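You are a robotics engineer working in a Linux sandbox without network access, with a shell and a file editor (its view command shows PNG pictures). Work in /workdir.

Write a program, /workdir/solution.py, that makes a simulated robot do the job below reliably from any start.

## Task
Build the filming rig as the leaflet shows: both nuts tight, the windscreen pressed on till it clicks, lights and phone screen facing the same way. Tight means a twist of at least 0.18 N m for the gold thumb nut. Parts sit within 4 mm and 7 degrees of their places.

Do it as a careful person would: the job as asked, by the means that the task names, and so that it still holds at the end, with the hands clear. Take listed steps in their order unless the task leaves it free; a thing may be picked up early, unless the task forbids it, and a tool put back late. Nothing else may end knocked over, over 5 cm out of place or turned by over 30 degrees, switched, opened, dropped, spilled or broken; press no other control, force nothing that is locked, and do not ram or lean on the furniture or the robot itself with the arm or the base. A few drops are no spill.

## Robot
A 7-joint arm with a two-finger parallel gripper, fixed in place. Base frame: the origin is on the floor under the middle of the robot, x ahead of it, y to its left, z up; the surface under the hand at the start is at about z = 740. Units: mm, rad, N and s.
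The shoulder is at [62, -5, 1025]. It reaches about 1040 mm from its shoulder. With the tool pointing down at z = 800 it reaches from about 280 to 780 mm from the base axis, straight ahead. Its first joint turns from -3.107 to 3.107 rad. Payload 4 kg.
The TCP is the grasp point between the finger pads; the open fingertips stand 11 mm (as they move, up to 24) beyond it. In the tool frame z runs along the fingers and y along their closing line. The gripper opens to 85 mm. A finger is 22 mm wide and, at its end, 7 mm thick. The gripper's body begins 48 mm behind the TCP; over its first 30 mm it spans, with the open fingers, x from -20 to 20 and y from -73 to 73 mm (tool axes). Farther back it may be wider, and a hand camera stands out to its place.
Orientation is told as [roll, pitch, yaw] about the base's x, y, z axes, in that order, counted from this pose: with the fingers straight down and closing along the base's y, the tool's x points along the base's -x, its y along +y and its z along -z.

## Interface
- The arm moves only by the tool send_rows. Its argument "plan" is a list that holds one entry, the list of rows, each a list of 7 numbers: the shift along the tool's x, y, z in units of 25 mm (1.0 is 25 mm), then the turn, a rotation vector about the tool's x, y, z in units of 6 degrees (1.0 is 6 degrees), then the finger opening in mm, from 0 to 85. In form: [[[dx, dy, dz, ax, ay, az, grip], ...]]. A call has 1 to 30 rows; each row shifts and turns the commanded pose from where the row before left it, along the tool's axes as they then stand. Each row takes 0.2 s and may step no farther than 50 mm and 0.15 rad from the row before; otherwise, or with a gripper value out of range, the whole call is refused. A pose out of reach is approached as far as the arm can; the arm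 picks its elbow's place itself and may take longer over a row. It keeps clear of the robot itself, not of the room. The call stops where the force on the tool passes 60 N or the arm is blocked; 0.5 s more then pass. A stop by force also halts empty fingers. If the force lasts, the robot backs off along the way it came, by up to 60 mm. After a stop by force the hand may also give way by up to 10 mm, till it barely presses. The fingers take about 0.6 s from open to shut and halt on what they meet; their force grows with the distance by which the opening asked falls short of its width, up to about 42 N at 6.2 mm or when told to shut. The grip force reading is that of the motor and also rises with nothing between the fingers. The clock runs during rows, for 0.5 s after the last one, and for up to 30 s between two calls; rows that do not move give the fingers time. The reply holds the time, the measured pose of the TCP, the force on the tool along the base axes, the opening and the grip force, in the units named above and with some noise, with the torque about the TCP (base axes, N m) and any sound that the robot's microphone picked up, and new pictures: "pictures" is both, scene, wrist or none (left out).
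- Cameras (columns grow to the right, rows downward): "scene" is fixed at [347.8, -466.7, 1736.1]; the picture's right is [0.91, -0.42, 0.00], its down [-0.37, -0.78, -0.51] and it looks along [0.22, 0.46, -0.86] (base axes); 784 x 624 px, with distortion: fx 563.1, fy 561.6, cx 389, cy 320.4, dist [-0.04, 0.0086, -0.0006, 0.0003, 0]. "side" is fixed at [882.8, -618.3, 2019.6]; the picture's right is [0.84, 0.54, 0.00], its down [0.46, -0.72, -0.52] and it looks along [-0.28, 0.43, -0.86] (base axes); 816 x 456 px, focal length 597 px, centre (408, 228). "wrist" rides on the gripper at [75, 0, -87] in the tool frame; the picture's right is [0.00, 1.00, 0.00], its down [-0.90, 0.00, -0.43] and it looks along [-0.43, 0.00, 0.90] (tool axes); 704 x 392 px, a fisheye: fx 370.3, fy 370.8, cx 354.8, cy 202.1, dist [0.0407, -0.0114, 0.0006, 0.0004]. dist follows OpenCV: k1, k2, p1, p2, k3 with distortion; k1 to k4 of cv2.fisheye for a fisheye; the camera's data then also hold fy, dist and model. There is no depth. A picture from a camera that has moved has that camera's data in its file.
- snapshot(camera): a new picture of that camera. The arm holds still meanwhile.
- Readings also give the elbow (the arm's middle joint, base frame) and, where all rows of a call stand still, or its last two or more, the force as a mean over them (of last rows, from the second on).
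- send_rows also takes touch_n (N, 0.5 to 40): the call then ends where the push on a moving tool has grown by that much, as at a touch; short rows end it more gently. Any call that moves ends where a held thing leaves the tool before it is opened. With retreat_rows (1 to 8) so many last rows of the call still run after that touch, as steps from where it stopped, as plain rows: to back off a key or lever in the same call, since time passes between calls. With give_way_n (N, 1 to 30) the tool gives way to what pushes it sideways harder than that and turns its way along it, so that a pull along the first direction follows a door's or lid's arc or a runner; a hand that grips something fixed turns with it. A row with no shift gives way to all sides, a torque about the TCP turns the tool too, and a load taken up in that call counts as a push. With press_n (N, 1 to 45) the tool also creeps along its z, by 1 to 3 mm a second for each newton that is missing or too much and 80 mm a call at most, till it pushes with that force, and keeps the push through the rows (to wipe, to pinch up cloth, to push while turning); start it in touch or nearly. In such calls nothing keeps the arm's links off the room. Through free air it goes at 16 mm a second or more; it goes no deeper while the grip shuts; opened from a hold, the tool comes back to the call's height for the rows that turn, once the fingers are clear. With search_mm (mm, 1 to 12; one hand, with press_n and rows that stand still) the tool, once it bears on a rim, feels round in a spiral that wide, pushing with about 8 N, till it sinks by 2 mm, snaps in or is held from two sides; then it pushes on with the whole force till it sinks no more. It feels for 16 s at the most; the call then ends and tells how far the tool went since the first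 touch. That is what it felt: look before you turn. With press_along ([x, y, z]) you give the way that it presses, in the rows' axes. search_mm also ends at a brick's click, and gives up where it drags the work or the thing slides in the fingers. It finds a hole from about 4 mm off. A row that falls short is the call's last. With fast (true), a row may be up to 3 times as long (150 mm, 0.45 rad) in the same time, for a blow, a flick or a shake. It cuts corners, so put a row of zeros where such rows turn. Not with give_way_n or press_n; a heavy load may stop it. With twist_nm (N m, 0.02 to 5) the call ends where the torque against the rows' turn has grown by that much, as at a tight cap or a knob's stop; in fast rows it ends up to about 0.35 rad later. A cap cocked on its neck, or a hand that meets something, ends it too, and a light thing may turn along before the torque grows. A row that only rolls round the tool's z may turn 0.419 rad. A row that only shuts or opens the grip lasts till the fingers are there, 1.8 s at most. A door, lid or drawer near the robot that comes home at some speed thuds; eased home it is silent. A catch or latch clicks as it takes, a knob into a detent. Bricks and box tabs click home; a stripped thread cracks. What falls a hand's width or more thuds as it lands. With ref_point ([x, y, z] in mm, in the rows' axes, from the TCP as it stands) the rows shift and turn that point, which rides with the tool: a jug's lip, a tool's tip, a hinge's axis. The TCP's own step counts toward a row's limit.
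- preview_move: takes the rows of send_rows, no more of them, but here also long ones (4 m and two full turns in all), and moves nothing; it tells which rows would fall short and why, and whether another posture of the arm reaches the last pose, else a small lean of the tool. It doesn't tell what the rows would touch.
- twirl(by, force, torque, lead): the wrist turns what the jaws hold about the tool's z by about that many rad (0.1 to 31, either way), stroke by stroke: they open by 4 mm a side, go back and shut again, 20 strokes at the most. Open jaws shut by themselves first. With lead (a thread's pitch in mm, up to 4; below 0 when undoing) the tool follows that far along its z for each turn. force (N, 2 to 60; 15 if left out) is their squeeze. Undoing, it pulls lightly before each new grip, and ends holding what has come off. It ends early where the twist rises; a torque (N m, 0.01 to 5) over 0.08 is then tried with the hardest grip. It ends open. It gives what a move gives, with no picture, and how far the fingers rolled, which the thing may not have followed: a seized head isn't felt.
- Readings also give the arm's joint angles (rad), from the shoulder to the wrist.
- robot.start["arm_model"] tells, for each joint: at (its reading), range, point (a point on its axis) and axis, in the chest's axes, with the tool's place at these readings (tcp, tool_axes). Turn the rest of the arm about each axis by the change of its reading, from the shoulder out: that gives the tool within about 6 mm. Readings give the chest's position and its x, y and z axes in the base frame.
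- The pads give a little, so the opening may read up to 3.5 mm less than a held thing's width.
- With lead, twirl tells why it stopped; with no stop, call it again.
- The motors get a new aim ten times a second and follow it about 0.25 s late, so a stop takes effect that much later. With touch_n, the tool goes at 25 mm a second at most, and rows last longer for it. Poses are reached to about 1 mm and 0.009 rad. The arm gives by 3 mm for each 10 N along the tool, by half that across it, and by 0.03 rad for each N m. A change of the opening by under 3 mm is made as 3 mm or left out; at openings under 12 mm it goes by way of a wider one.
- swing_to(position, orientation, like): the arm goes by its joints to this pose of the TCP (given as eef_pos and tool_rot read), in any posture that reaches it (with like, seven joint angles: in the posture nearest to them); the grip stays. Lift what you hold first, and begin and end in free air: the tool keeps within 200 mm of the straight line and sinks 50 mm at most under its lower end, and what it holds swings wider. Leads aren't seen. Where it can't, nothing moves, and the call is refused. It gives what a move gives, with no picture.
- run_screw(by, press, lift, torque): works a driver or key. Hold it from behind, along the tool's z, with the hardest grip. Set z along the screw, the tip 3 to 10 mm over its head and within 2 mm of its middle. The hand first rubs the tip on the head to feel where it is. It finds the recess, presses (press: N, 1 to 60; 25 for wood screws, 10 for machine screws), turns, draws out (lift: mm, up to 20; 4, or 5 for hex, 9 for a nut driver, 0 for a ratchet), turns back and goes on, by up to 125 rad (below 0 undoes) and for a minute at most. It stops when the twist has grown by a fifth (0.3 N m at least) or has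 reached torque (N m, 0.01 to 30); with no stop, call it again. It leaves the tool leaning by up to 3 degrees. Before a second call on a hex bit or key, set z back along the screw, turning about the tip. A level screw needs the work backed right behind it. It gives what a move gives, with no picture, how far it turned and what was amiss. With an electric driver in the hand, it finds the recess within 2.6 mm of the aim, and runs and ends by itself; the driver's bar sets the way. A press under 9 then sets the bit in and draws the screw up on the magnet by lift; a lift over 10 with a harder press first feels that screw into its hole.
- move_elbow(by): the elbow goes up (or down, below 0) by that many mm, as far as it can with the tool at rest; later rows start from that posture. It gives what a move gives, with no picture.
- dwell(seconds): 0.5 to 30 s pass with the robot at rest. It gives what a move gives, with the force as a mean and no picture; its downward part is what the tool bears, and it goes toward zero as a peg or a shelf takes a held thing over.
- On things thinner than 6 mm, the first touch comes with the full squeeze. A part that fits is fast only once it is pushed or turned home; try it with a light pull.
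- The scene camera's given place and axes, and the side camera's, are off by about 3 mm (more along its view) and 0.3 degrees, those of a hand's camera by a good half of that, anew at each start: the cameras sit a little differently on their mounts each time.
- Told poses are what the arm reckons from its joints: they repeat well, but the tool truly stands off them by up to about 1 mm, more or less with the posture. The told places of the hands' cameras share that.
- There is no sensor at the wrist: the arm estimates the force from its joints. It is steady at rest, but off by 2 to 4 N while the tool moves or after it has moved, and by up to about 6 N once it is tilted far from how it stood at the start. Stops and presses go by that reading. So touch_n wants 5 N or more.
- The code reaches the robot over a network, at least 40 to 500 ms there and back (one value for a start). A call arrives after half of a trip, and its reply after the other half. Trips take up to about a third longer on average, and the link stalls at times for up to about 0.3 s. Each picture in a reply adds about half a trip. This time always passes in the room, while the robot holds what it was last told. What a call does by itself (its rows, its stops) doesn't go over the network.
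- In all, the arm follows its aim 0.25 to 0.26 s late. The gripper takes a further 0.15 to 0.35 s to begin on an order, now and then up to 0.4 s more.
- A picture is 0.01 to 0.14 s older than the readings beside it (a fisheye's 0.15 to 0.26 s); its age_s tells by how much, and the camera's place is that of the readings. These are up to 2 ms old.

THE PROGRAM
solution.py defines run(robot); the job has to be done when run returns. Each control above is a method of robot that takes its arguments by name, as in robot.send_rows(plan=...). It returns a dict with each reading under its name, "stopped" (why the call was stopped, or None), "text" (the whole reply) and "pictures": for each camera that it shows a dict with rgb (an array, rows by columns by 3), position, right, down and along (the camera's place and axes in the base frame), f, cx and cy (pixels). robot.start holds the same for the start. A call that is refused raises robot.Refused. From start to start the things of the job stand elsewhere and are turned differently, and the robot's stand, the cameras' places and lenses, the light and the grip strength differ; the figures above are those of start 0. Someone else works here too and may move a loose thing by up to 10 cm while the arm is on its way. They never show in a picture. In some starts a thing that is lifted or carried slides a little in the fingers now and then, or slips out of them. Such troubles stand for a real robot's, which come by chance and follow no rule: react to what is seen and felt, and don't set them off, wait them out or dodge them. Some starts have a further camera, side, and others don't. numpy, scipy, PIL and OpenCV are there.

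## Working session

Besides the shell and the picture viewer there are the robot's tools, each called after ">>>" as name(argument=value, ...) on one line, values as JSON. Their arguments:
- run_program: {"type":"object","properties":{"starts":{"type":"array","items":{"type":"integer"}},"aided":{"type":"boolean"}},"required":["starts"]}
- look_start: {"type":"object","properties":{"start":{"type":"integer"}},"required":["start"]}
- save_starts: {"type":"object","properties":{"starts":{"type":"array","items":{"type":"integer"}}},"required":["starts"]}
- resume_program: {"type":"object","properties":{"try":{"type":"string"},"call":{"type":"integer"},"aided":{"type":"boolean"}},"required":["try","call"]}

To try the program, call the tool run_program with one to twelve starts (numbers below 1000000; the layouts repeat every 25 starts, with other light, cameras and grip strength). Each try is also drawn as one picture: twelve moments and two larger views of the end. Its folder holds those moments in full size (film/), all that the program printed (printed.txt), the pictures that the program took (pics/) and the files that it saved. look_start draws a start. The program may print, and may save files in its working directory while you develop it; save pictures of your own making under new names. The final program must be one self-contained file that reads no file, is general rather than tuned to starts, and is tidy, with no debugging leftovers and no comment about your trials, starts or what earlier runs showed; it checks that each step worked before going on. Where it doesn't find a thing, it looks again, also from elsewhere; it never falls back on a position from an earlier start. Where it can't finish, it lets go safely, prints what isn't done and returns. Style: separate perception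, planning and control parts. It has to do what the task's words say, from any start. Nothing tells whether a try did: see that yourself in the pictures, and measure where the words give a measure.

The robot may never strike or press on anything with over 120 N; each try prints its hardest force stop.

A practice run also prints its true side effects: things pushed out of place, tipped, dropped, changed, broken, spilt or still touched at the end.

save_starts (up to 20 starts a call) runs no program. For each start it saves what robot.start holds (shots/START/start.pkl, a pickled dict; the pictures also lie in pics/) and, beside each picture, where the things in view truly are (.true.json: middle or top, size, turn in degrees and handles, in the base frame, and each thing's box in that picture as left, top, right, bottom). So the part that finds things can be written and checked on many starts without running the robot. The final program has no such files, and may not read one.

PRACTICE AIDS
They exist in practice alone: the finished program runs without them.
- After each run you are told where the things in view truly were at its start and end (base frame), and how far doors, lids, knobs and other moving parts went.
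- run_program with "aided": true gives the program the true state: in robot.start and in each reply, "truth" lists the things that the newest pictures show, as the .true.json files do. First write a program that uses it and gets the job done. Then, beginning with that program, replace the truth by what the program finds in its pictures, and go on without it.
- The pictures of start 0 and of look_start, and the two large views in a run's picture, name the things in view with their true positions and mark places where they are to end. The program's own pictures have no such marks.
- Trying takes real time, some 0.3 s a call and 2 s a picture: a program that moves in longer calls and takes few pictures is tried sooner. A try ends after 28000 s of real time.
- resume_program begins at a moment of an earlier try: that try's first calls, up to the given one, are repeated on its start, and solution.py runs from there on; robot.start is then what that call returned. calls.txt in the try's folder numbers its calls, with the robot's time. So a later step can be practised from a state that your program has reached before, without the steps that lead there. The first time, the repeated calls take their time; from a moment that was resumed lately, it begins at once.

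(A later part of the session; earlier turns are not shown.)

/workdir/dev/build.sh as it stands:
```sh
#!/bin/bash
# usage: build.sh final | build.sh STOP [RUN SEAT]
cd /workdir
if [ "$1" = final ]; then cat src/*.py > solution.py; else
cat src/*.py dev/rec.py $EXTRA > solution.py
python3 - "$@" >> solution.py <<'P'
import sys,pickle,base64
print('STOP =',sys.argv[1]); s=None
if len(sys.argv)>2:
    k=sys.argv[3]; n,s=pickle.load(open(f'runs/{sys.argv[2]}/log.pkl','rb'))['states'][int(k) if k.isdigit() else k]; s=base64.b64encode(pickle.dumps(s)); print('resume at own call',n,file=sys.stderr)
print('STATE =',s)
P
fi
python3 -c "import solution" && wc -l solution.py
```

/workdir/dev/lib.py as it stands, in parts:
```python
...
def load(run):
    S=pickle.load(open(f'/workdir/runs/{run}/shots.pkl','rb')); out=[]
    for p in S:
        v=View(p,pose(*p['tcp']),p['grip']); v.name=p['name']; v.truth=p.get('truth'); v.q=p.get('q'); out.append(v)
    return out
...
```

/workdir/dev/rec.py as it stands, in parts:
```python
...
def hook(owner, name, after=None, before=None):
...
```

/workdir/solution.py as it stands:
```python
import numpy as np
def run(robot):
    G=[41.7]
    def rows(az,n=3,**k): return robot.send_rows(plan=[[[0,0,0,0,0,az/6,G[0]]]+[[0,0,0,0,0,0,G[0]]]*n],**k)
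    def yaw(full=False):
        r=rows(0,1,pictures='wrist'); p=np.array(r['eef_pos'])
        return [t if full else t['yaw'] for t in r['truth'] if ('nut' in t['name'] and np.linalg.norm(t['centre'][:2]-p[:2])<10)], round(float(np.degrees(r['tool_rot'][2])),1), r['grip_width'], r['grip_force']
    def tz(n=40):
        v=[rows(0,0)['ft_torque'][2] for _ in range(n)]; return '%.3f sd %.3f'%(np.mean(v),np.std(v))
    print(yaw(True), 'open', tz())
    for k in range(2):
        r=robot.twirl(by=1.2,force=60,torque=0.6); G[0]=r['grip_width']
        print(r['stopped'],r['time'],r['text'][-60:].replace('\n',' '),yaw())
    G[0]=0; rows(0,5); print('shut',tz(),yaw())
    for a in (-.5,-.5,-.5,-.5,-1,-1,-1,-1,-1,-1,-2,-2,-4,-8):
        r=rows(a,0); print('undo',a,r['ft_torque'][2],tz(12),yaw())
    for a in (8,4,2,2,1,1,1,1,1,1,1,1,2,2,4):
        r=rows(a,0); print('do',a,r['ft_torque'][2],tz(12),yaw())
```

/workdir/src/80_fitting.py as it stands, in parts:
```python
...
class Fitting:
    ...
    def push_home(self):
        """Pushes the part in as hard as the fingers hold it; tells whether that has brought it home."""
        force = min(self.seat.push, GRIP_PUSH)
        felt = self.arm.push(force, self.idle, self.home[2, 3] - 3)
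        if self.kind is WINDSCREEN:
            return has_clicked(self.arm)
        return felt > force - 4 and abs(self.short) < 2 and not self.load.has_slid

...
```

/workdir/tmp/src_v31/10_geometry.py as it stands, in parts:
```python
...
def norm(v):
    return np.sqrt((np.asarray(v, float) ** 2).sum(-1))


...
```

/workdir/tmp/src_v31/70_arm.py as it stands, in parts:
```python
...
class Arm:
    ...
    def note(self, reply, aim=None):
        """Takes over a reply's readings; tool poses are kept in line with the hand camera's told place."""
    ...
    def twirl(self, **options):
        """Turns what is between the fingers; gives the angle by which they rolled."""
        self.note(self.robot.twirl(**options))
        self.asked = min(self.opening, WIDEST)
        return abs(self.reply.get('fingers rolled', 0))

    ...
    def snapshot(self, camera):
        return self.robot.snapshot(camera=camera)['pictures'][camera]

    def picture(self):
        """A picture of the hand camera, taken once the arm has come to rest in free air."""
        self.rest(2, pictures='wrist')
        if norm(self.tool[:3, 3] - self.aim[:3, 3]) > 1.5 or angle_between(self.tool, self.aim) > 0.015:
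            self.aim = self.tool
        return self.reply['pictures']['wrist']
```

```bash
cd /workdir && grep -n "SEATS\b" -A16 src/20_parts.py | sed -n 1,40p; grep -n "class Seat" -A22 src/20_parts.py; for r in runs/03[0-3]_start*; do [ -f $r/notes.txt ] && echo -n "$(basename $r): " && awk '/=== seat 1 /{exit} /home|PRESSED|SOUND|push [0-9]/{printf "%s | ", substr($0,index($0,"]")+2,48)}' $r/notes.txt | tr -s ' ' | cut -c1-230; echo; done | grep -v '^$'
```

```text
267:SEATS = [
268-    Seat(2, BATTERY, BASE, (0, 0, PLATE_TOP), 8, 6.2, 35),
269-    Seat(3, BAR, BASE, (0, 0, POST_TOP), 25, 15, 20),
270-    Seat(4, NUT, BAR, (POST_X, 0, BAR_TOP), 9, 10, 0),
271-    Seat(4, NUT, BAR, (-POST_X, 0, BAR_TOP), 9, 10, 0),
272-    Seat(5, MOUNT, BAR, (118, 0, BAR_TOP), 15, 9, 13),
273-    Seat(5, FILL_LIGHT, BAR, (178, 0, BAR_TOP), 15, 9, 20),
274-    Seat(5, CRADLE, BAR, (0, 0, BAR_TOP), 15, 9, 30),
275-    Seat(5, RING_LIGHT, BAR, (-178, 0, BAR_TOP), 15, 6, 20),
276-    Seat(6, MICROPHONE, MOUNT, (0, 0, MIC_FOOT), 30, 18, 30),
277-    Seat(6, PHONE, CRADLE, (0, 0, 22), 30, 18, 25),
278-    Seat(6, FILTER, FILL_LIGHT, (0, -6.4, 20), 46, 36.5, 22),
279-    Seat(7, POP_SHIELD, MOUNT, (0, -40, 27.7), 14, 4.5, 20),
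280-    Seat(7, WINDSCREEN, MICROPHONE, (0, 0, WINDSCREEN_FOOT), 24, 14, 42),
281-]
255:class Seat:
256-    """Where the leaflet puts a part, in its host's frame. Within one panel of the leaflet the order is free."""
257-    panel: int      # 0 for a berth, in which a part only waits to be taken anew
258-    kind: Kind
259-    host: Kind
260-    place: tuple
261-    entry: float    # how deep the part enters
262-    inside: float   # it is surely in its seat once it stands less than this above its place
263-    push: float     # N that it may be pushed home with, without tipping the rig
264-
265-
266-MIC_FOOT, WINDSCREEN_FOOT = 16.0, 78.0
267-SEATS = [
268-    Seat(2, BATTERY, BASE, (0, 0, PLATE_TOP), 8, 6.2, 35),
269-    Seat(3, BAR, BASE, (0, 0, POST_TOP), 25, 15, 20),
270-    Seat(4, NUT, BAR, (POST_X, 0, BAR_TOP), 9, 10, 0),
271-    Seat(4, NUT, BAR, (-POST_X, 0, BAR_TOP), 9, 10, 0),
272-    Seat(5, MOUNT, BAR, (118, 0, BAR_TOP), 15, 9, 13),
273-    Seat(5, FILL_LIGHT, BAR, (178, 0, BAR_TOP), 15, 9, 20),
274-    Seat(5, CRADLE, BAR, (0, 0, BAR_TOP), 15, 9, 30),
275-    Seat(5, RING_LIGHT, BAR, (-178, 0, BAR_TOP), 15, 6, 20),
276-    Seat(6, MICROPHONE, MOUNT, (0, 0, MIC_FOOT), 30, 18, 30),
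277-    Seat(6, PHONE, CRADLE, (0, 0, 22), 30, 18, 25),
030_start212:  push 18 felt 16.4 over floor 3.2 | push 24 felt 22.6 over floor 6.2 | home False 3.19 | push 35 felt 34.4 over floor 4.5 | PRESSED battery 35.0 short 0.48 [] | 
030_start213:  push 18 felt 16.1 over floor 2.2 | push 24 felt 23.7 over floor 3.8 | home True 0.76 | 
030_start214:  push 18 felt 16.8 over floor 4.1 | push 24 felt 23.0 over floor 8.0 | home False 5.03 | push 35 felt 35.3 over floor 9.1 | PRESSED battery 35.0 short 5.12 [] | push 47 felt 46.4 over floor 9.0 | PRESSED battery 47.25 short 5.02 [
030_start215:  push 18 felt 17.1 over floor 3.5 | push 24 felt 22.6 over floor 4.5 | home True 1.51 | 
030_start216:  push 18 felt 16.4 over floor 4.0 | push 24 felt 22.1 over floor 6.7 | home False 3.72 | push 35 felt 34.8 over floor 4.0 | PRESSED battery 35.0 short -0.02 [] | 
030_start217:  push 18 felt 16.7 over floor 4.2 | push 24 felt 23.5 over floor 6.9 | home False 3.9 | push 35 felt 34.1 over floor 4.3 | PRESSED battery 35.0 short 0.29 [] | 
030_start218:  push 18 felt 16.6 over floor 4.5 | push 24 felt 22.3 over floor 4.3 | home True 1.28 | 
030_start219:  push 18 felt 17.3 over floor 3.6 | push 24 felt 25.6 over floor 4.3 | home True 1.29 | 
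030_start220:  push 24 felt 22.4 over floor 2.6 | home False -0.42 | push 35 felt 34.8 over floor 4.0 | PRESSED battery 35.0 short -0.04 [] | 
031_start221:  push 18 felt 16.5 over floor 4.4 | push 24 felt 24.0 over floor 4.2 | home True 1.23 | 
031_start222:  push 18 felt 17.2 over floor 4.2 | push 24 felt 22.6 over floor 4.8 | home True 1.78 | 
031_start223:  push 18 felt 17.4 over floor 7.2 | push 24 felt 23.0 over floor 3.7 | home False 0.74 | push 35 felt 33.9 over floor 4.2 | PRESSED battery 35.0 short 0.2 [] | 
031_start224:  push 18 felt 18.0 over floor 3.6 | push 24 felt 22.3 over floor 7.4 | home False 4.37 | push 35 felt 34.1 over floor 8.6 | PRESSED battery 35.0 short 4.6 [] | push 47 felt 46.7 over floor 8.3 | PRESSED battery 47.25 short 4.3 [] 
031_start225:  push 18 felt 16.7 over floor 4.5 | push 24 felt 22.6 over floor 6.8 | home False 3.76 | push 35 felt 34.2 over floor 4.2 | PRESSED battery 35.0 short 0.17 [] | 
031_start226:  push 18 felt 17.5 over floor 0.2 | push 24 felt 23.1 over floor 3.4 | home True 0.45 | 
032_start227: SOUND thud | push 18 felt 16.8 over floor 0.4 | push 24 felt 24.4 over floor 4.0 | home True 1.02 | 
032_start228:  push 18 felt 16.1 over floor 3.5 | push 24 felt 22.3 over floor 3.6 | home True 0.62 | 
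032_start229:  push 24 felt 24.4 over floor 3.7 | home True 0.73 | 
032_start230:  push 18 felt 17.2 over floor 3.2 | push 24 felt 24.0 over floor 3.6 | home True 0.61 | 
032_start231:  push 24 felt 23.7 over floor 3.8 | home True 0.84 | 
032_start232:  push 18 felt 16.8 over floor 4.6 | push 24 felt 24.1 over floor 4.6 | home True 1.56 | 
033_start233:  push 24 felt 22.1 over floor 4.4 | home True 1.38 | 
033_start234:  push 18 felt 17.2 over floor 4.8 | push 24 felt 22.8 over floor 7.7 | home False 4.7 | push 35 felt 33.1 over floor 4.7 | PRESSED battery 35.0 short 0.67 [] | 
033_start235:  push 24 felt 23.6 over floor 3.7 | home True 0.74 | 
033_start236:  push 24 felt 23.9 over floor 4.0 | home True 1.02 | 
033_start237: SOUND thud | push 18 felt 16.6 over floor 4.4 | push 24 felt 24.1 over floor 4.6 | home True 1.65 | 
033_start238:  push 24 felt 23.7 over floor 3.0 | home True -0.02 | 
033_start239:  push 18 felt 17.6 over floor 4.0 | push 24 felt 22.1 over floor 5.7 | home False 2.69 | push 35 felt 37.3 over floor 4.2 | PRESSED battery 35.0 short 0.24 [] | 
033_start240:  push 18 felt 16.2 over floor 4.3 | push 24 felt 22.7 over floor 6.7 | home False 3.65 | push 35 felt 34.2 over floor 4.9 | PRESSED battery 35.0 short 0.89 [] | 
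033_start241:  push 18 felt 17.2 over floor 4.0 | push 24 felt 23.5 over floor 4.0 | home True 0.95 | 
```

```bash
cd /workdir && cp -r src tmp/src_v32 && python3 - <<'E'
p='src/80_fitting.py'; s=open(p).read()
s=s.replace('''        """Pushes the part in as hard as the fingers hold it; tells whether that has brought it home."""''','''        """Pushes the part in as hard as the fingers hold it; tells whether that has surely brought it home.
        The battery may sit too tight for that."""''')
s=s.replace("return felt > force - 4 and abs(self.short) < 2 and not self.load.has_slid","return felt > force - 4 and abs(self.short) < 2 and not self.load.has_slid and self.kind is not BATTERY")
open(p,'w').write(s)
E
cat > dev/nutcheck.py <<'E'
def _nut(arm):
    r = arm.robot.snapshot(camera='wrist'); p = np.array(r['eef_pos'])
    return [t['yaw'] for t in r['truth'] if ('nut' in t['name'] and norm(t['centre'][:2] - p[:2]) < 10) or 'rig base' in t['name']]
def _check(r, f):
    arm = f.arm; note('NUT', _nut(arm))
    for k in (dict(force=20, torque=0.3), dict(force=60, torque=0.6)):
        arm.twirl(by=1.5, **k); note('NUT', _nut(arm), arm.sounds)
hook(Fitting, 'screw_down', _check)
E
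EXTRA=dev/nutcheck.py dev/build.sh 4
```

```text
3176 solution.py
```

>>> run_program(starts=[242,243,244,245,246,247], aided=true)

```text
start 242: the program ran to its end; ended at 647 s after 134 calls; force stops 0; side effects: none; picture: runs/038_start242/film.png
truly, at the start (base frame, mm): filming rig base middle [526.0, 89.0, 786.0], turned 63.0 degrees; white battery pack middle [684.0, 371.0, 752.0], turned -31.0 degrees; pink rig bar middle [668.0, 90.0, 748.0], turned -88.0 degrees; stand ring light middle [597.0, -365.0, 827.0], turned 180.0 degrees; blue phone cradle middle [437.0, -189.0, 773.0], turned 19.0 degrees; grey fill light middle [721.0, -381.0, 751.0], turned -96.0 degrees; red microphone mount middle [333.0, 40.0, 760.0], turned -153.0 degrees; black pop shield middle [597.0, -95.0, 806.0], turned 180.0 degrees; purple phone middle [564.0, 391.0, 814.0], turned 10.0 degrees; yellow light filter middle [576.0, 322.0, 780.0], turned 10.0 degrees; silver pencil microphone middle [584.0, 277.0, 797.0], turned 10.0 degrees; gold thumb nut middle [415.0, -265.0, 747.0], turned -172.0 degrees; gold thumb nut middle [743.0, -33.0, 747.0], turned -175.0 degrees; orange windscreen middle [464.0, 331.0, 760.0], turned 88.0 degrees; peg block middle [597.0, -230.0, 751.0], turned -90.0 degrees
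truly, at the end (base frame, mm): filming rig base middle [526.0, 89.0, 786.0], turned 63.0 degrees; white battery pack middle [526.0, 89.0, 766.0], turned 63.0 degrees; pink rig bar middle [526.0, 88.0, 814.0], turned -117.0 degrees; stand ring light middle [597.0, -365.0, 827.0], turned 180.0 degrees; blue phone cradle middle [437.0, -189.0, 773.0], turned 19.0 degrees; grey fill light middle [721.0, -381.0, 751.0], turned -96.0 degrees; red microphone mount middle [333.0, 40.0, 760.0], turned -153.0 degrees; black pop shield middle [597.0, -95.0, 806.0], turned 180.0 degrees; purple phone middle [564.0, 391.0, 814.0], turned 10.0 degrees; yellow light filter middle [576.0, 322.0, 780.0], turned 10.0 degrees; silver pencil microphone middle [584.0, 277.0, 797.0], turned 10.0 degrees; gold thumb nut middle [558.0, 151.0, 829.0], turned -150.0 degrees; gold thumb nut middle [494.0, 26.0, 829.0], turned 172.0 degrees; orange windscreen middle [464.0, 331.0, 760.0], turned 88.0 degrees; peg block middle [597.0, -230.0, 751.0], turned -90.0 degrees; slotted block middle [575.0, 331.0, 752.0], turned 100.0 degrees
[134]   seated thumb nut 0.42(0.78/0.62/37) [-0.03  0.55 -0.14] [0.3  0.79 0.  ]  T[-0.3  0.7 -1.8] t0

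start 243: the program ran to its end; ended at 669 s after 145 calls; force stops 0; side effects: none; picture: runs/038_start243/film.png
truly, at the start (base frame, mm): filming rig base middle [357.0, 378.0, 786.0], turned 56.0 degrees; white battery pack middle [179.0, 449.0, 752.0], turned -40.0 degrees; pink rig bar middle [458.0, 558.0, 748.0], turned -43.0 degrees; stand ring light middle [716.0, 200.0, 827.0], turned -135.0 degrees; blue phone cradle middle [658.0, 327.0, 773.0], turned -55.0 degrees; grey fill light middle [736.0, 144.0, 751.0], turned 128.0 degrees; red microphone mount middle [470.0, 160.0, 760.0], turned -15.0 degrees; black pop shield middle [525.0, 390.0, 806.0], turned -135.0 degrees; purple phone middle [122.0, 826.0, 814.0], turned 37.0 degrees; yellow light filter middle [163.0, 770.0, 780.0], turned 37.0 degrees; silver pencil microphone middle [191.0, 733.0, 797.0], turned 37.0 degrees; gold thumb nut middle [447.0, 248.0, 747.0], turned -165.0 degrees; gold thumb nut middle [528.0, 277.0, 747.0], turned -126.0 degrees; orange windscreen middle [84.0, 622.0, 760.0], turned -90.0 degrees
truly, at the end (base frame, mm): filming rig base middle [357.0, 378.0, 786.0], turned 56.0 degrees; white battery pack middle [357.0, 378.0, 766.0], turned -125.0 degrees; pink rig bar middle [357.0, 378.0, 814.0], turned -124.0 degrees; stand ring light middle [716.0, 200.0, 827.0], turned -135.0 degrees; blue phone cradle middle [658.0, 327.0, 773.0], turned -55.0 degrees; grey fill light middle [736.0, 144.0, 751.0], turned 128.0 degrees; red microphone mount middle [470.0, 160.0, 760.0], turned -15.0 degrees; black pop shield middle [525.0, 390.0, 806.0], turned -135.0 degrees; purple phone middle [122.0, 826.0, 814.0], turned 37.0 degrees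; yellow light filter middle [163.0, 770.0, 780.0], turned 37.0 degrees; silver pencil microphone middle [191.0, 733.0, 797.0], turned 37.0 degrees; gold thumb nut middle [397.0, 436.0, 829.0], turned 176.0 degrees; gold thumb nut middle [317.0, 320.0, 829.0], turned -100.0 degrees; orange windscreen middle [84.0, 622.0, 760.0], turned -90.0 degrees; peg block middle [620.0, 295.0, 751.0], turned -45.0 degrees
[145]   seated thumb nut 0.52(0.91/0.66/39) [ 0.08  0.15 -0.78] [-0.16  1.4   0.  ]  T[ 1.2 -1.  -1.4] t0

start 244: the program ran to its end; ended at 746 s after 184 calls; force stops 0; side effects: none; picture: runs/038_start244/film.png
truly, at the start (base frame, mm): filming rig base middle [427.0, 189.0, 786.0], turned 116.0 degrees; white battery pack middle [518.0, 576.0, 752.0], turned -76.0 degrees; pink rig bar middle [723.0, 160.0, 748.0], turned -92.0 degrees; stand ring light middle [640.0, -209.0, 827.0], turned -174.0 degrees; blue phone cradle middle [356.0, -58.0, 773.0], turned 120.0 degrees; grey fill light middle [632.0, 157.0, 751.0], turned 69.0 degrees; red microphone mount middle [478.0, -36.0, 760.0], turned -61.0 degrees; black pop shield middle [613.0, 59.0, 806.0], turned -174.0 degrees; purple phone middle [614.0, 522.0, 814.0], turned 6.0 degrees; yellow light filter middle [622.0, 452.0, 780.0], turned 6.0 degrees; silver pencil microphone middle [627.0, 407.0, 797.0], turned 6.0 degrees; gold thumb nut middle [767.0, -134.0, 747.0], turned 99.0 degrees; gold thumb nut middle [560.0, 272.0, 747.0], turned 119.0 degrees; orange windscreen middle [418.0, 377.0, 760.0], turned 135.0 degrees; peg block middle [627.0, -75.0, 751.0], turned -84.0 degrees
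truly, at the end (base frame, mm): filming rig base middle [427.0, 189.0, 786.0], turned 116.0 degrees; white battery pack middle [427.0, 189.0, 766.0], turned -64.0 degrees; pink rig bar middle [427.0, 188.0, 814.0], turned -64.0 degrees; stand ring light middle [640.0, -209.0, 827.0], turned -174.0 degrees; blue phone cradle middle [356.0, -58.0, 773.0], turned 120.0 degrees; grey fill light middle [355.0, 544.0, 751.0], turned -112.0 degrees; red microphone mount middle [478.0, -36.0, 760.0], turned -61.0 degrees; black pop shield middle [613.0, 59.0, 806.0], turned -174.0 degrees; purple phone middle [614.0, 522.0, 814.0], turned 6.0 degrees; yellow light filter middle [622.0, 452.0, 780.0], turned 6.0 degrees; silver pencil microphone middle [627.0, 407.0, 797.0], turned 6.0 degrees; gold thumb nut middle [396.0, 252.0, 829.0], turned 114.0 degrees; gold thumb nut middle [458.0, 126.0, 829.0], turned 103.0 degrees; orange windscreen middle [418.0, 377.0, 760.0], turned 135.0 degrees; slotted block middle [621.0, 461.0, 752.0], turned 96.0 degrees; peg block middle [627.0, -75.0, 751.0], turned -84.0 degrees
[184]   seated thumb nut 0.44(0.76/0.69/32) [ 0.13  0.33 -1.45] [0.38 0.2  0.  ]  T[-1.1 -0.6 -1.9] t0

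start 245: the program ran to its end; ended at 677 s after 167 calls; force stops 0; side effects: none; picture: runs/038_start245/film.png
truly, at the start (base frame, mm): filming rig base middle [442.0, 136.0, 786.0], turned 162.0 degrees; white battery pack middle [573.0, 314.0, 752.0], turned -102.0 degrees; pink rig bar middle [667.0, 111.0, 748.0], turned -90.0 degrees; stand ring light middle [597.0, -315.0, 827.0], turned 180.0 degrees; blue phone cradle middle [462.0, -234.0, 773.0], turned 168.0 degrees; grey fill light middle [439.0, -332.0, 751.0], turned -70.0 degrees; red microphone mount middle [407.0, -132.0, 760.0], turned -70.0 degrees; black pop shield middle [597.0, -45.0, 806.0], turned 180.0 degrees; purple phone middle [565.0, 549.0, 814.0], turned 6.0 degrees; yellow light filter middle [572.0, 479.0, 780.0], turned 6.0 degrees; silver pencil microphone middle [576.0, 433.0, 797.0], turned 6.0 degrees; gold thumb nut middle [756.0, -65.0, 747.0], turned -151.0 degrees; gold thumb nut middle [524.0, -15.0, 747.0], turned 33.0 degrees; orange windscreen middle [659.0, 415.0, 760.0], turned 75.0 degrees
truly, at the end (base frame, mm): 
[167]   seated thumb nut 0.50(0.79/0.72/48) [ 0.45 -0.21 -0.41] [ 0.   -0.56 -0.  ]  T[-0.4  0.7  0.9] t0

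start 246: the program ran to its end; ended at 709 s after 172 calls; force stops 0; side effects: none; picture: runs/038_start246/film.png
truly, at the start (base frame, mm): filming rig base middle [570.0, 140.0, 786.0], turned 179.0 degrees; white battery pack middle [420.0, 293.0, 752.0], turned 47.0 degrees; pink rig bar middle [744.0, 109.0, 748.0], turned -89.0 degrees; stand ring light middle [632.0, -340.0, 827.0], turned -177.0 degrees; blue phone cradle middle [720.0, -432.0, 773.0], turned -141.0 degrees; grey fill light middle [781.0, -234.0, 750.0], turned 36.0 degrees; red microphone mount middle [440.0, 8.0, 760.0], turned 123.0 degrees; black pop shield middle [620.0, -70.0, 806.0], turned -177.0 degrees; purple phone middle [627.0, 460.0, 814.0], turned -1.0 degrees; yellow light filter middle [625.0, 390.0, 780.0], turned -1.0 degrees; silver pencil microphone middle [624.0, 344.0, 797.0], turned -1.0 degrees; gold thumb nut middle [697.0, -158.0, 747.0], turned -173.0 degrees; gold thumb nut middle [483.0, -100.0, 747.0], turned 167.0 degrees; orange windscreen middle [718.0, 423.0, 760.0], turned -134.0 degrees; slotted block middle [625.0, 399.0, 752.0], turned 89.0 degrees
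truly, at the end (base frame, mm): filming rig base middle [570.0, 140.0, 786.0], turned 179.0 degrees; white battery pack middle [570.0, 140.0, 766.0], turned -1.0 degrees; pink rig bar middle [570.0, 140.0, 814.0], turned 179.0 degrees; stand ring light middle [632.0, -340.0, 827.0], turned -177.0 degrees; blue phone cradle middle [720.0, -432.0, 773.0], turned -141.0 degrees; grey fill light middle [781.0, -234.0, 750.0], turned 36.0 degrees; red microphone mount middle [440.0, 8.0, 760.0], turned 123.0 degrees; black pop shield middle [620.0, -70.0, 806.0], turned -177.0 degrees; purple phone middle [627.0, 460.0, 814.0], turned -1.0 degrees; yellow light filter middle [625.0, 390.0, 780.0], turned -1.0 degrees; silver pencil microphone middle [624.0, 344.0, 797.0], turned -1.0 degrees; gold thumb nut middle [500.0, 141.0, 829.0], turned 170.0 degrees; gold thumb nut middle [640.0, 138.0, 829.0], turned 146.0 degrees; orange windscreen middle [718.0, 423.0, 760.0], turned -134.0 degrees; filming rig leaflet middle [886.0, 160.0, 873.0], turned -87.0 degrees; slotted block middle [625.0, 399.0, 752.0], turned 89.0 degrees
[172]   seated thumb nut 0.45(0.86/0.63/33) [ 0.1   0.56 -1.52] [-0.07  0.59  0.  ]  T[ 1.6 -0.5  0.4] t0

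start 247: the program ran to its end; ended at 712 s after 173 calls; force stops 0; side effects: none; picture: runs/038_start247/film.png
truly, at the start (base frame, mm): filming rig base middle [509.0, 221.0, 786.0], turned 59.0 degrees; white battery pack middle [460.0, 397.0, 752.0], turned -169.0 degrees; pink rig bar middle [734.0, 294.0, 748.0], turned 91.0 degrees; stand ring light middle [736.0, -227.0, 827.0], turned -168.0 degrees; blue phone cradle middle [539.0, 71.0, 773.0], turned -6.0 degrees; grey fill light middle [638.0, -325.0, 751.0], turned 46.0 degrees; red microphone mount middle [567.0, -51.0, 760.0], turned -123.0 degrees; black pop shield middle [680.0, 37.0, 806.0], turned -168.0 degrees; purple phone middle [602.0, 510.0, 814.0], turned 12.0 degrees; yellow light filter middle [617.0, 442.0, 780.0], turned 12.0 degrees; silver pencil microphone middle [626.0, 397.0, 797.0], turned 12.0 degrees; gold thumb nut middle [467.0, -217.0, 747.0], turned 3.0 degrees; gold thumb nut middle [504.0, -98.0, 747.0], turned -128.0 degrees; orange windscreen middle [779.0, 620.0, 760.0], turned -13.0 degrees; peg block middle [708.0, -95.0, 751.0], turned -78.0 degrees
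truly, at the end (base frame, mm): filming rig base middle [522.0, 214.0, 786.0], turned 50.0 degrees; white battery pack middle [522.0, 215.0, 766.0], turned -130.0 degrees; pink rig bar middle [522.0, 215.0, 814.0], turned 49.0 degrees; stand ring light middle [736.0, -227.0, 827.0], turned -168.0 degrees; blue phone cradle middle [539.0, 71.0, 773.0], turned -6.0 degrees; grey fill light middle [400.0, 548.0, 751.0], turned -113.0 degrees; red microphone mount middle [567.0, -51.0, 760.0], turned -123.0 degrees; black pop shield middle [680.0, 37.0, 806.0], turned -168.0 degrees; purple phone middle [602.0, 510.0, 814.0], turned 12.0 degrees; yellow light filter middle [617.0, 442.0, 780.0], turned 12.0 degrees; silver pencil microphone middle [626.0, 397.0, 797.0], turned 12.0 degrees; gold thumb nut middle [477.0, 161.0, 829.0], turned -20.0 degrees; gold thumb nut middle [567.0, 268.0, 829.0], turned -157.0 degrees; orange windscreen middle [779.0, 620.0, 760.0], turned -13.0 degrees; slotted block middle [615.0, 451.0, 752.0], turned 102.0 degrees; peg block middle [708.0, -95.0, 751.0], turned -78.0 degrees
[173]   seated thumb nut 0.41(0.73/0.66/36) [ 0.05 -0.05 -1.43] [ 0.99 -0.27 -0.  ]  T[ 0.1 -0.7 -1. ] t0
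```

```bash
cd /workdir; dev/build.sh final; for r in runs/038_*; do echo "# $r"; grep -E "NUT|twirl|Setback|PRESSED|site" $r/notes.txt | sed 's/the twist at the wrist rose to the torque asked for/TQ/; s/^\[[0-9]*\] *//' | tr '\n' '|' | cut -c1-900; echo; done
```

```text
3067 solution.py
# runs/038_start242
site (np.float64(1.0), None, ['fill light']) cpu 39.11|PRESSED battery 35.0 short 0.33 []|twirl 14.66 None|twirl 15.71 None|twirl 7.4 TQ|twirl 15.01 None|twirl 15.71 None|twirl 6.96 TQ|

# runs/038_start243
site (np.float64(1.0), None, ['fill light']) cpu 125.9|PRESSED battery 35.0 short 0.26 []|twirl 15.88 None|twirl 15.71 None|twirl 5.43 TQ|twirl 14.84 None|twirl 12.57 None|twirl 10.11 TQ|

# runs/038_start244
site (np.float64(-1.0), None, ['thumb nut', 'fill light']) cpu 39.02|PRESSED battery 35.0 short 0.8 []|twirl 16.23 None|twirl 15.71 None|twirl 5.45 TQ|twirl 16.23 None|twirl 15.71 None|twirl 5.62 TQ|

# runs/038_start245
site (np.float64(-1.0), None, ['fill light']) cpu 39.3|Setback: the fill light slipped out of the fingers.|site (np.float64(1.0), None, []) cpu 53.23|Setback: the battery slipped out of the fingers.|PRESSED battery 35.0 short 0.13 []|twirl 16.23 None|twirl 15.71 None|twirl 5.62 TQ|twirl 16.58 None|twirl 15.71 None|twirl 5.17 TQ|

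# runs/038_start246
site (np.float64(-1.0), None, []) cpu 40.19|PRESSED battery 35.0 short 5.28 []|PRESSED battery 47.25 short 0.08 []|twirl 15.88 None|twirl 15.71 None|twirl 6.3 TQ|twirl 14.84 None|twirl 15.71 None|twirl 6.96 TQ|

# runs/038_start247
site (np.float64(1.0), Drag(side=1, angle=-0.17453292519943295, slide=0), ['fill light']) cpu 54.07|site (np.float64(1.0), None, ['fill light']) cpu 57.72|PRESSED battery 35.0 short 0.56 []|twirl 16.23 None|twirl 12.57 None|twirl 8.76 TQ|twirl 16.58 None|twirl 15.71 None|twirl 5.62 TQ|
```

```bash
cd /workdir; wc -l solution.py; cmp <(cat src/*.py) solution.py && echo "solution.py is the final build"; grep -A4 HOOK runs/038_start242/notes.txt | cut -c1-220 | head -12; cat runs/038_start245/notes.txt | tail -3 | cut -c1-200
```

```text
3067 solution.py
solution.py is the final build
[107] HOOK File "solution.py", line 3168, in _nut
    r = arm.robot.snapshot(camera='wrist'); p = np.array(r['eef_pos'])
                                                         ~^^^^^^^^^^^
KeyError: 'eef_pos'

--
[131] HOOK File "solution.py", line 3168, in _nut
    r = arm.robot.snapshot(camera='wrist'); p = np.array(r['eef_pos'])
                                                         ~^^^^^^^^^^^
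KeyError: 'eef_pos'

KeyError: 'eef_pos'

[167]   seated thumb nut 0.50(0.79/0.72/48) [ 0.45 -0.21 -0.41] [ 0.   -0.56 -0.  ]  T[-0.4  0.7  0.9] t0
```

View /workdir/runs/038_start245/film.png

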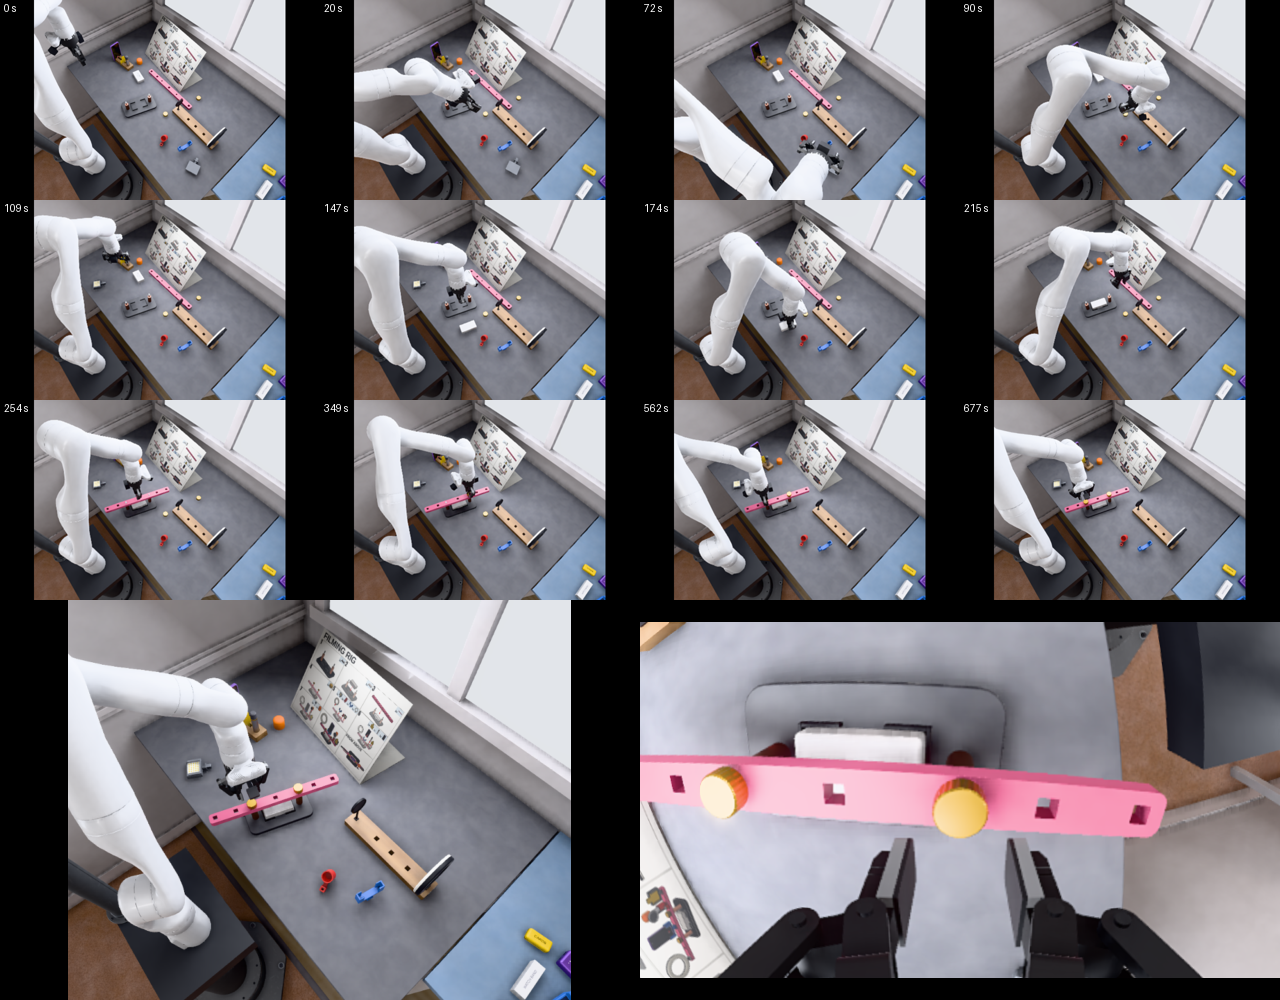

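```bash
cd /workdir && cat > dev/nutcheck.py <<'E'
def _nut(arm):
    arm.picture(); r = arm.reply; p = np.array(r['eef_pos'])
    return [t['yaw'] for t in r['truth'] if ('nut' in t['name'] and norm(t['centre'][:2] - p[:2]) < 10) or 'rig base' in t['name']]
def _check(r, f):
    arm = f.arm; note('NUT', _nut(arm))
    for k in (dict(force=20, torque=0.3), dict(force=60, torque=0.6)):
        arm.twirl(by=1.5, **k); note('NUT', _nut(arm), arm.sounds)
hook(Fitting, 'screw_down', _check)
E
EXTRA=dev/nutcheck.py dev/build.sh 4
```

```text
3176 solution.py
```

>>> run_program(starts=[242,243,244,245,246,247], aided=true)

```text
start 242: the program ran to its end; ended at 698 s after 141 calls; force stops 0; side effects: none; picture: runs/039_start242/film.png
truly, at the start (base frame, mm): filming rig base middle [526.0, 89.0, 786.0], turned 63.0 degrees; white battery pack middle [684.0, 371.0, 752.0], turned -31.0 degrees; pink rig bar middle [668.0, 90.0, 748.0], turned -88.0 degrees; stand ring light middle [597.0, -365.0, 827.0], turned 180.0 degrees; blue phone cradle middle [437.0, -189.0, 773.0], turned 19.0 degrees; grey fill light middle [721.0, -381.0, 751.0], turned -96.0 degrees; red microphone mount middle [333.0, 40.0, 760.0], turned -153.0 degrees; black pop shield middle [597.0, -95.0, 806.0], turned 180.0 degrees; purple phone middle [564.0, 391.0, 814.0], turned 10.0 degrees; yellow light filter middle [576.0, 322.0, 780.0], turned 10.0 degrees; silver pencil microphone middle [584.0, 277.0, 797.0], turned 10.0 degrees; gold thumb nut middle [415.0, -265.0, 747.0], turned -172.0 degrees; gold thumb nut middle [743.0, -33.0, 747.0], turned -175.0 degrees; orange windscreen middle [464.0, 331.0, 760.0], turned 88.0 degrees; peg block middle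 [597.0, -230.0, 751.0], turned -90.0 degrees
truly, at the end (base frame, mm): filming rig base middle [526.0, 89.0, 786.0], turned 63.0 degrees; white battery pack middle [526.0, 89.0, 766.0], turned 63.0 degrees; pink rig bar middle [526.0, 88.0, 814.0], turned -117.0 degrees; stand ring light middle [597.0, -365.0, 827.0], turned 180.0 degrees; blue phone cradle middle [437.0, -189.0, 773.0], turned 19.0 degrees; grey fill light middle [721.0, -381.0, 751.0], turned -96.0 degrees; red microphone mount middle [333.0, 40.0, 760.0], turned -153.0 degrees; black pop shield middle [597.0, -95.0, 806.0], turned 180.0 degrees; purple phone middle [564.0, 391.0, 814.0], turned 10.0 degrees; yellow light filter middle [576.0, 322.0, 780.0], turned 10.0 degrees; silver pencil microphone middle [584.0, 277.0, 797.0], turned 10.0 degrees; gold thumb nut middle [558.0, 151.0, 829.0], turned -152.0 degrees; gold thumb nut middle [494.0, 26.0, 829.0], turned 179.0 degrees; orange windscreen middle [464.0, 331.0, 760.0], turned 88.0 degrees; peg block middle [597.0, -230.0, 751.0], turned -90.0 degrees; slotted block middle [575.0, 331.0, 752.0], turned 100.0 degrees
[141]   seated thumb nut 0.45(0.72/0.71/45) [-0.19  0.23 -0.85] [ 1.17  0.52 -0.  ]  T[-0.2  0.4 -1.1] t0

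start 243: the program ran to its end; ended at 677 s after 136 calls; force stops 0; side effects: none; picture: runs/039_start243/film.png
truly, at the start (base frame, mm): filming rig base middle [357.0, 378.0, 786.0], turned 56.0 degrees; white battery pack middle [179.0, 449.0, 752.0], turned -40.0 degrees; pink rig bar middle [458.0, 558.0, 748.0], turned -43.0 degrees; stand ring light middle [716.0, 200.0, 827.0], turned -135.0 degrees; blue phone cradle middle [658.0, 327.0, 773.0], turned -55.0 degrees; grey fill light middle [736.0, 144.0, 751.0], turned 128.0 degrees; red microphone mount middle [470.0, 160.0, 760.0], turned -15.0 degrees; black pop shield middle [525.0, 390.0, 806.0], turned -135.0 degrees; purple phone middle [122.0, 826.0, 814.0], turned 37.0 degrees; yellow light filter middle [163.0, 770.0, 780.0], turned 37.0 degrees; silver pencil microphone middle [191.0, 733.0, 797.0], turned 37.0 degrees; gold thumb nut middle [447.0, 248.0, 747.0], turned -165.0 degrees; gold thumb nut middle [528.0, 277.0, 747.0], turned -126.0 degrees; orange windscreen middle [84.0, 622.0, 760.0], turned -90.0 degrees
truly, at the end (base frame, mm): filming rig base middle [357.0, 378.0, 786.0], turned 55.0 degrees; white battery pack middle [357.0, 379.0, 766.0], turned -125.0 degrees; pink rig bar middle [357.0, 379.0, 814.0], turned -125.0 degrees; stand ring light middle [716.0, 200.0, 827.0], turned -135.0 degrees; blue phone cradle middle [658.0, 327.0, 773.0], turned -55.0 degrees; grey fill light middle [736.0, 144.0, 751.0], turned 128.0 degrees; red microphone mount middle [470.0, 160.0, 760.0], turned -15.0 degrees; black pop shield middle [525.0, 390.0, 806.0], turned -135.0 degrees; purple phone middle [122.0, 826.0, 814.0], turned 37.0 degrees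; yellow light filter middle [163.0, 770.0, 780.0], turned 37.0 degrees; silver pencil microphone middle [191.0, 733.0, 797.0], turned 37.0 degrees; gold thumb nut middle [397.0, 436.0, 829.0], turned 175.0 degrees; gold thumb nut middle [317.0, 321.0, 829.0], turned -145.0 degrees; orange windscreen middle [84.0, 622.0, 760.0], turned -90.0 degrees; peg block middle [620.0, 295.0, 751.0], turned -45.0 degrees
[136]   seated thumb nut 0.44(0.76/0.67/38) [ 0.22 -0.19 -0.98] [-0.84 -1.01 -0.01]  T[ 1.5 -0.4 -2.9] t0

start 244: the program ran to its end; ended at 774 s after 178 calls; force stops 0; side effects: none; picture: runs/039_start244/film.png
truly, at the start (base frame, mm): filming rig base middle [427.0, 189.0, 786.0], turned 116.0 degrees; white battery pack middle [518.0, 576.0, 752.0], turned -76.0 degrees; pink rig bar middle [723.0, 160.0, 748.0], turned -92.0 degrees; stand ring light middle [640.0, -209.0, 827.0], turned -174.0 degrees; blue phone cradle middle [356.0, -58.0, 773.0], turned 120.0 degrees; grey fill light middle [632.0, 157.0, 751.0], turned 69.0 degrees; red microphone mount middle [478.0, -36.0, 760.0], turned -61.0 degrees; black pop shield middle [613.0, 59.0, 806.0], turned -174.0 degrees; purple phone middle [614.0, 522.0, 814.0], turned 6.0 degrees; yellow light filter middle [622.0, 452.0, 780.0], turned 6.0 degrees; silver pencil microphone middle [627.0, 407.0, 797.0], turned 6.0 degrees; gold thumb nut middle [767.0, -134.0, 747.0], turned 99.0 degrees; gold thumb nut middle [560.0, 272.0, 747.0], turned 119.0 degrees; orange windscreen middle [418.0, 377.0, 760.0], turned 135.0 degrees; peg block middle [627.0, -75.0, 751.0], turned -84.0 degrees
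truly, at the end (base frame, mm): filming rig base middle [427.0, 189.0, 786.0], turned 116.0 degrees; white battery pack middle [427.0, 189.0, 766.0], turned -64.0 degrees; pink rig bar middle [427.0, 189.0, 814.0], turned -64.0 degrees; stand ring light middle [640.0, -209.0, 827.0], turned -174.0 degrees; blue phone cradle middle [356.0, -58.0, 773.0], turned 120.0 degrees; grey fill light middle [353.0, 544.0, 751.0], turned -112.0 degrees; red microphone mount middle [478.0, -36.0, 760.0], turned -61.0 degrees; black pop shield middle [613.0, 59.0, 806.0], turned -174.0 degrees; purple phone middle [614.0, 522.0, 814.0], turned 6.0 degrees; yellow light filter middle [622.0, 452.0, 780.0], turned 6.0 degrees; silver pencil microphone middle [627.0, 407.0, 797.0], turned 6.0 degrees; gold thumb nut middle [396.0, 252.0, 829.0], turned 111.0 degrees; gold thumb nut middle [458.0, 126.0, 829.0], turned 103.0 degrees; orange windscreen middle [418.0, 377.0, 760.0], turned 135.0 degrees; slotted block middle [621.0, 461.0, 752.0], turned 96.0 degrees; peg block middle [627.0, -75.0, 751.0], turned -84.0 degrees
[178]   seated thumb nut 0.29(0.74/0.46/36) [ 0.32  0.01 -1.66] [-1.07 -0.67 -0.  ]  T[-0.6 -1.2 -1.9] t0

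start 245: the program ran to its end; ended at 791 s after 182 calls; force stops 0; side effects: none; picture: runs/039_start245/film.png
truly, at the start (base frame, mm): filming rig base middle [442.0, 136.0, 786.0], turned 162.0 degrees; white battery pack middle [573.0, 314.0, 752.0], turned -102.0 degrees; pink rig bar middle [667.0, 111.0, 748.0], turned -90.0 degrees; stand ring light middle [597.0, -315.0, 827.0], turned 180.0 degrees; blue phone cradle middle [462.0, -234.0, 773.0], turned 168.0 degrees; grey fill light middle [439.0, -332.0, 751.0], turned -70.0 degrees; red microphone mount middle [407.0, -132.0, 760.0], turned -70.0 degrees; black pop shield middle [597.0, -45.0, 806.0], turned 180.0 degrees; purple phone middle [565.0, 549.0, 814.0], turned 6.0 degrees; yellow light filter middle [572.0, 479.0, 780.0], turned 6.0 degrees; silver pencil microphone middle [576.0, 433.0, 797.0], turned 6.0 degrees; gold thumb nut middle [756.0, -65.0, 747.0], turned -151.0 degrees; gold thumb nut middle [524.0, -15.0, 747.0], turned 33.0 degrees; orange windscreen middle [659.0, 415.0, 760.0], turned 75.0 degrees
truly, at the end (base frame, mm): filming rig base middle [442.0, 136.0, 786.0], turned 162.0 degrees; white battery pack middle [442.0, 136.0, 766.0], turned 162.0 degrees; pink rig bar middle [442.0, 136.0, 814.0], turned 161.0 degrees; stand ring light middle [597.0, -315.0, 827.0], turned 180.0 degrees; blue phone cradle middle [462.0, -234.0, 773.0], turned 168.0 degrees; grey fill light middle [353.0, -365.0, 781.0], turned -68.0 degrees; red microphone mount middle [384.0, -218.0, 753.0], turned 100.0 degrees; black pop shield middle [597.0, -45.0, 806.0], turned 180.0 degrees; purple phone middle [565.0, 549.0, 814.0], turned 6.0 degrees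; yellow light filter middle [572.0, 479.0, 780.0], turned 6.0 degrees; silver pencil microphone middle [576.0, 433.0, 797.0], turned 6.0 degrees; gold thumb nut middle [376.0, 158.0, 829.0], turned -150.0 degrees; gold thumb nut middle [508.0, 114.0, 829.0], turned 26.0 degrees; orange windscreen middle [659.0, 415.0, 760.0], turned 75.0 degrees; slotted block middle [571.0, 488.0, 752.0], turned 96.0 degrees; peg block middle [597.0, -180.0, 751.0], turned -90.0 degrees
[182]   seated thumb nut 0.43(0.74/0.67/38) [ 0.02 -0.3  -1.04] [-0.95 -0.41 -0.  ]  T[-0.4  0.3 -1.4] t0

start 246: the program ran to its end; ended at 689 s after 141 calls; force stops 0; side effects: none; picture: runs/039_start246/film.png
truly, at the start (base frame, mm): filming rig base middle [570.0, 140.0, 786.0], turned 179.0 degrees; white battery pack middle [420.0, 293.0, 752.0], turned 47.0 degrees; pink rig bar middle [744.0, 109.0, 748.0], turned -89.0 degrees; stand ring light middle [632.0, -340.0, 827.0], turned -177.0 degrees; blue phone cradle middle [720.0, -432.0, 773.0], turned -141.0 degrees; grey fill light middle [781.0, -234.0, 750.0], turned 36.0 degrees; red microphone mount middle [440.0, 8.0, 760.0], turned 123.0 degrees; black pop shield middle [620.0, -70.0, 806.0], turned -177.0 degrees; purple phone middle [627.0, 460.0, 814.0], turned -1.0 degrees; yellow light filter middle [625.0, 390.0, 780.0], turned -1.0 degrees; silver pencil microphone middle [624.0, 344.0, 797.0], turned -1.0 degrees; gold thumb nut middle [697.0, -158.0, 747.0], turned -173.0 degrees; gold thumb nut middle [483.0, -100.0, 747.0], turned 167.0 degrees; orange windscreen middle [718.0, 423.0, 760.0], turned -134.0 degrees; slotted block middle [625.0, 399.0, 752.0], turned 89.0 degrees
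truly, at the end (base frame, mm): filming rig base middle [570.0, 140.0, 786.0], turned 179.0 degrees; white battery pack middle [570.0, 140.0, 766.0], turned -1.0 degrees; pink rig bar middle [570.0, 140.0, 814.0], turned -1.0 degrees; stand ring light middle [632.0, -340.0, 827.0], turned -177.0 degrees; blue phone cradle middle [720.0, -432.0, 773.0], turned -141.0 degrees; grey fill light middle [781.0, -234.0, 750.0], turned 36.0 degrees; red microphone mount middle [440.0, 8.0, 760.0], turned 123.0 degrees; black pop shield middle [620.0, -70.0, 806.0], turned -177.0 degrees; purple phone middle [627.0, 460.0, 814.0], turned -1.0 degrees; yellow light filter middle [625.0, 390.0, 780.0], turned -1.0 degrees; silver pencil microphone middle [624.0, 344.0, 797.0], turned -1.0 degrees; gold thumb nut middle [500.0, 141.0, 829.0], turned 167.0 degrees; gold thumb nut middle [640.0, 139.0, 829.0], turned 150.0 degrees; orange windscreen middle [718.0, 423.0, 760.0], turned -134.0 degrees; filming rig leaflet middle [886.0, 160.0, 873.0], turned -87.0 degrees; slotted block middle [625.0, 399.0, 752.0], turned 89.0 degrees
[141]   seated thumb nut 0.48(0.89/0.60/48) [0.67 0.25 0.13] [-0.66  0.56  0.  ]  T[2.1 0.3 1.7] t0

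start 247: the program ran to its end; ended at 771 s after 182 calls; force stops 0; side effects: none; picture: runs/039_start247/film.png
truly, at the start (base frame, mm): filming rig base middle [509.0, 221.0, 786.0], turned 59.0 degrees; white battery pack middle [460.0, 397.0, 752.0], turned -169.0 degrees; pink rig bar middle [734.0, 294.0, 748.0], turned 91.0 degrees; stand ring light middle [736.0, -227.0, 827.0], turned -168.0 degrees; blue phone cradle middle [539.0, 71.0, 773.0], turned -6.0 degrees; grey fill light middle [638.0, -325.0, 751.0], turned 46.0 degrees; red microphone mount middle [567.0, -51.0, 760.0], turned -123.0 degrees; black pop shield middle [680.0, 37.0, 806.0], turned -168.0 degrees; purple phone middle [602.0, 510.0, 814.0], turned 12.0 degrees; yellow light filter middle [617.0, 442.0, 780.0], turned 12.0 degrees; silver pencil microphone middle [626.0, 397.0, 797.0], turned 12.0 degrees; gold thumb nut middle [467.0, -217.0, 747.0], turned 3.0 degrees; gold thumb nut middle [504.0, -98.0, 747.0], turned -128.0 degrees; orange windscreen middle [779.0, 620.0, 760.0], turned -13.0 degrees; peg block middle [708.0, -95.0, 751.0], turned -78.0 degrees
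truly, at the end (base frame, mm): filming rig base middle [522.0, 215.0, 786.0], turned 50.0 degrees; white battery pack middle [522.0, 215.0, 766.0], turned -130.0 degrees; pink rig bar middle [522.0, 215.0, 814.0], turned 50.0 degrees; stand ring light middle [736.0, -227.0, 827.0], turned -168.0 degrees; blue phone cradle middle [539.0, 71.0, 773.0], turned -6.0 degrees; grey fill light middle [400.0, 548.0, 751.0], turned -113.0 degrees; red microphone mount middle [567.0, -51.0, 760.0], turned -123.0 degrees; black pop shield middle [680.0, 37.0, 806.0], turned -168.0 degrees; purple phone middle [602.0, 510.0, 814.0], turned 12.0 degrees; yellow light filter middle [617.0, 442.0, 780.0], turned 12.0 degrees; silver pencil microphone middle [626.0, 397.0, 797.0], turned 12.0 degrees; gold thumb nut middle [477.0, 161.0, 829.0], turned -19.0 degrees; gold thumb nut middle [567.0, 268.0, 829.0], turned -156.0 degrees; orange windscreen middle [779.0, 620.0, 760.0], turned -13.0 degrees; slotted block middle [615.0, 451.0, 752.0], turned 102.0 degrees; peg block middle [708.0, -95.0, 751.0], turned -78.0 degrees
[182]   seated thumb nut 0.43(0.69/0.73/32) [ 0.09 -0.7  -2.37] [-0.64 -0.35 -0.  ]  T[-0.1 -0.9 -1.3] t0
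```

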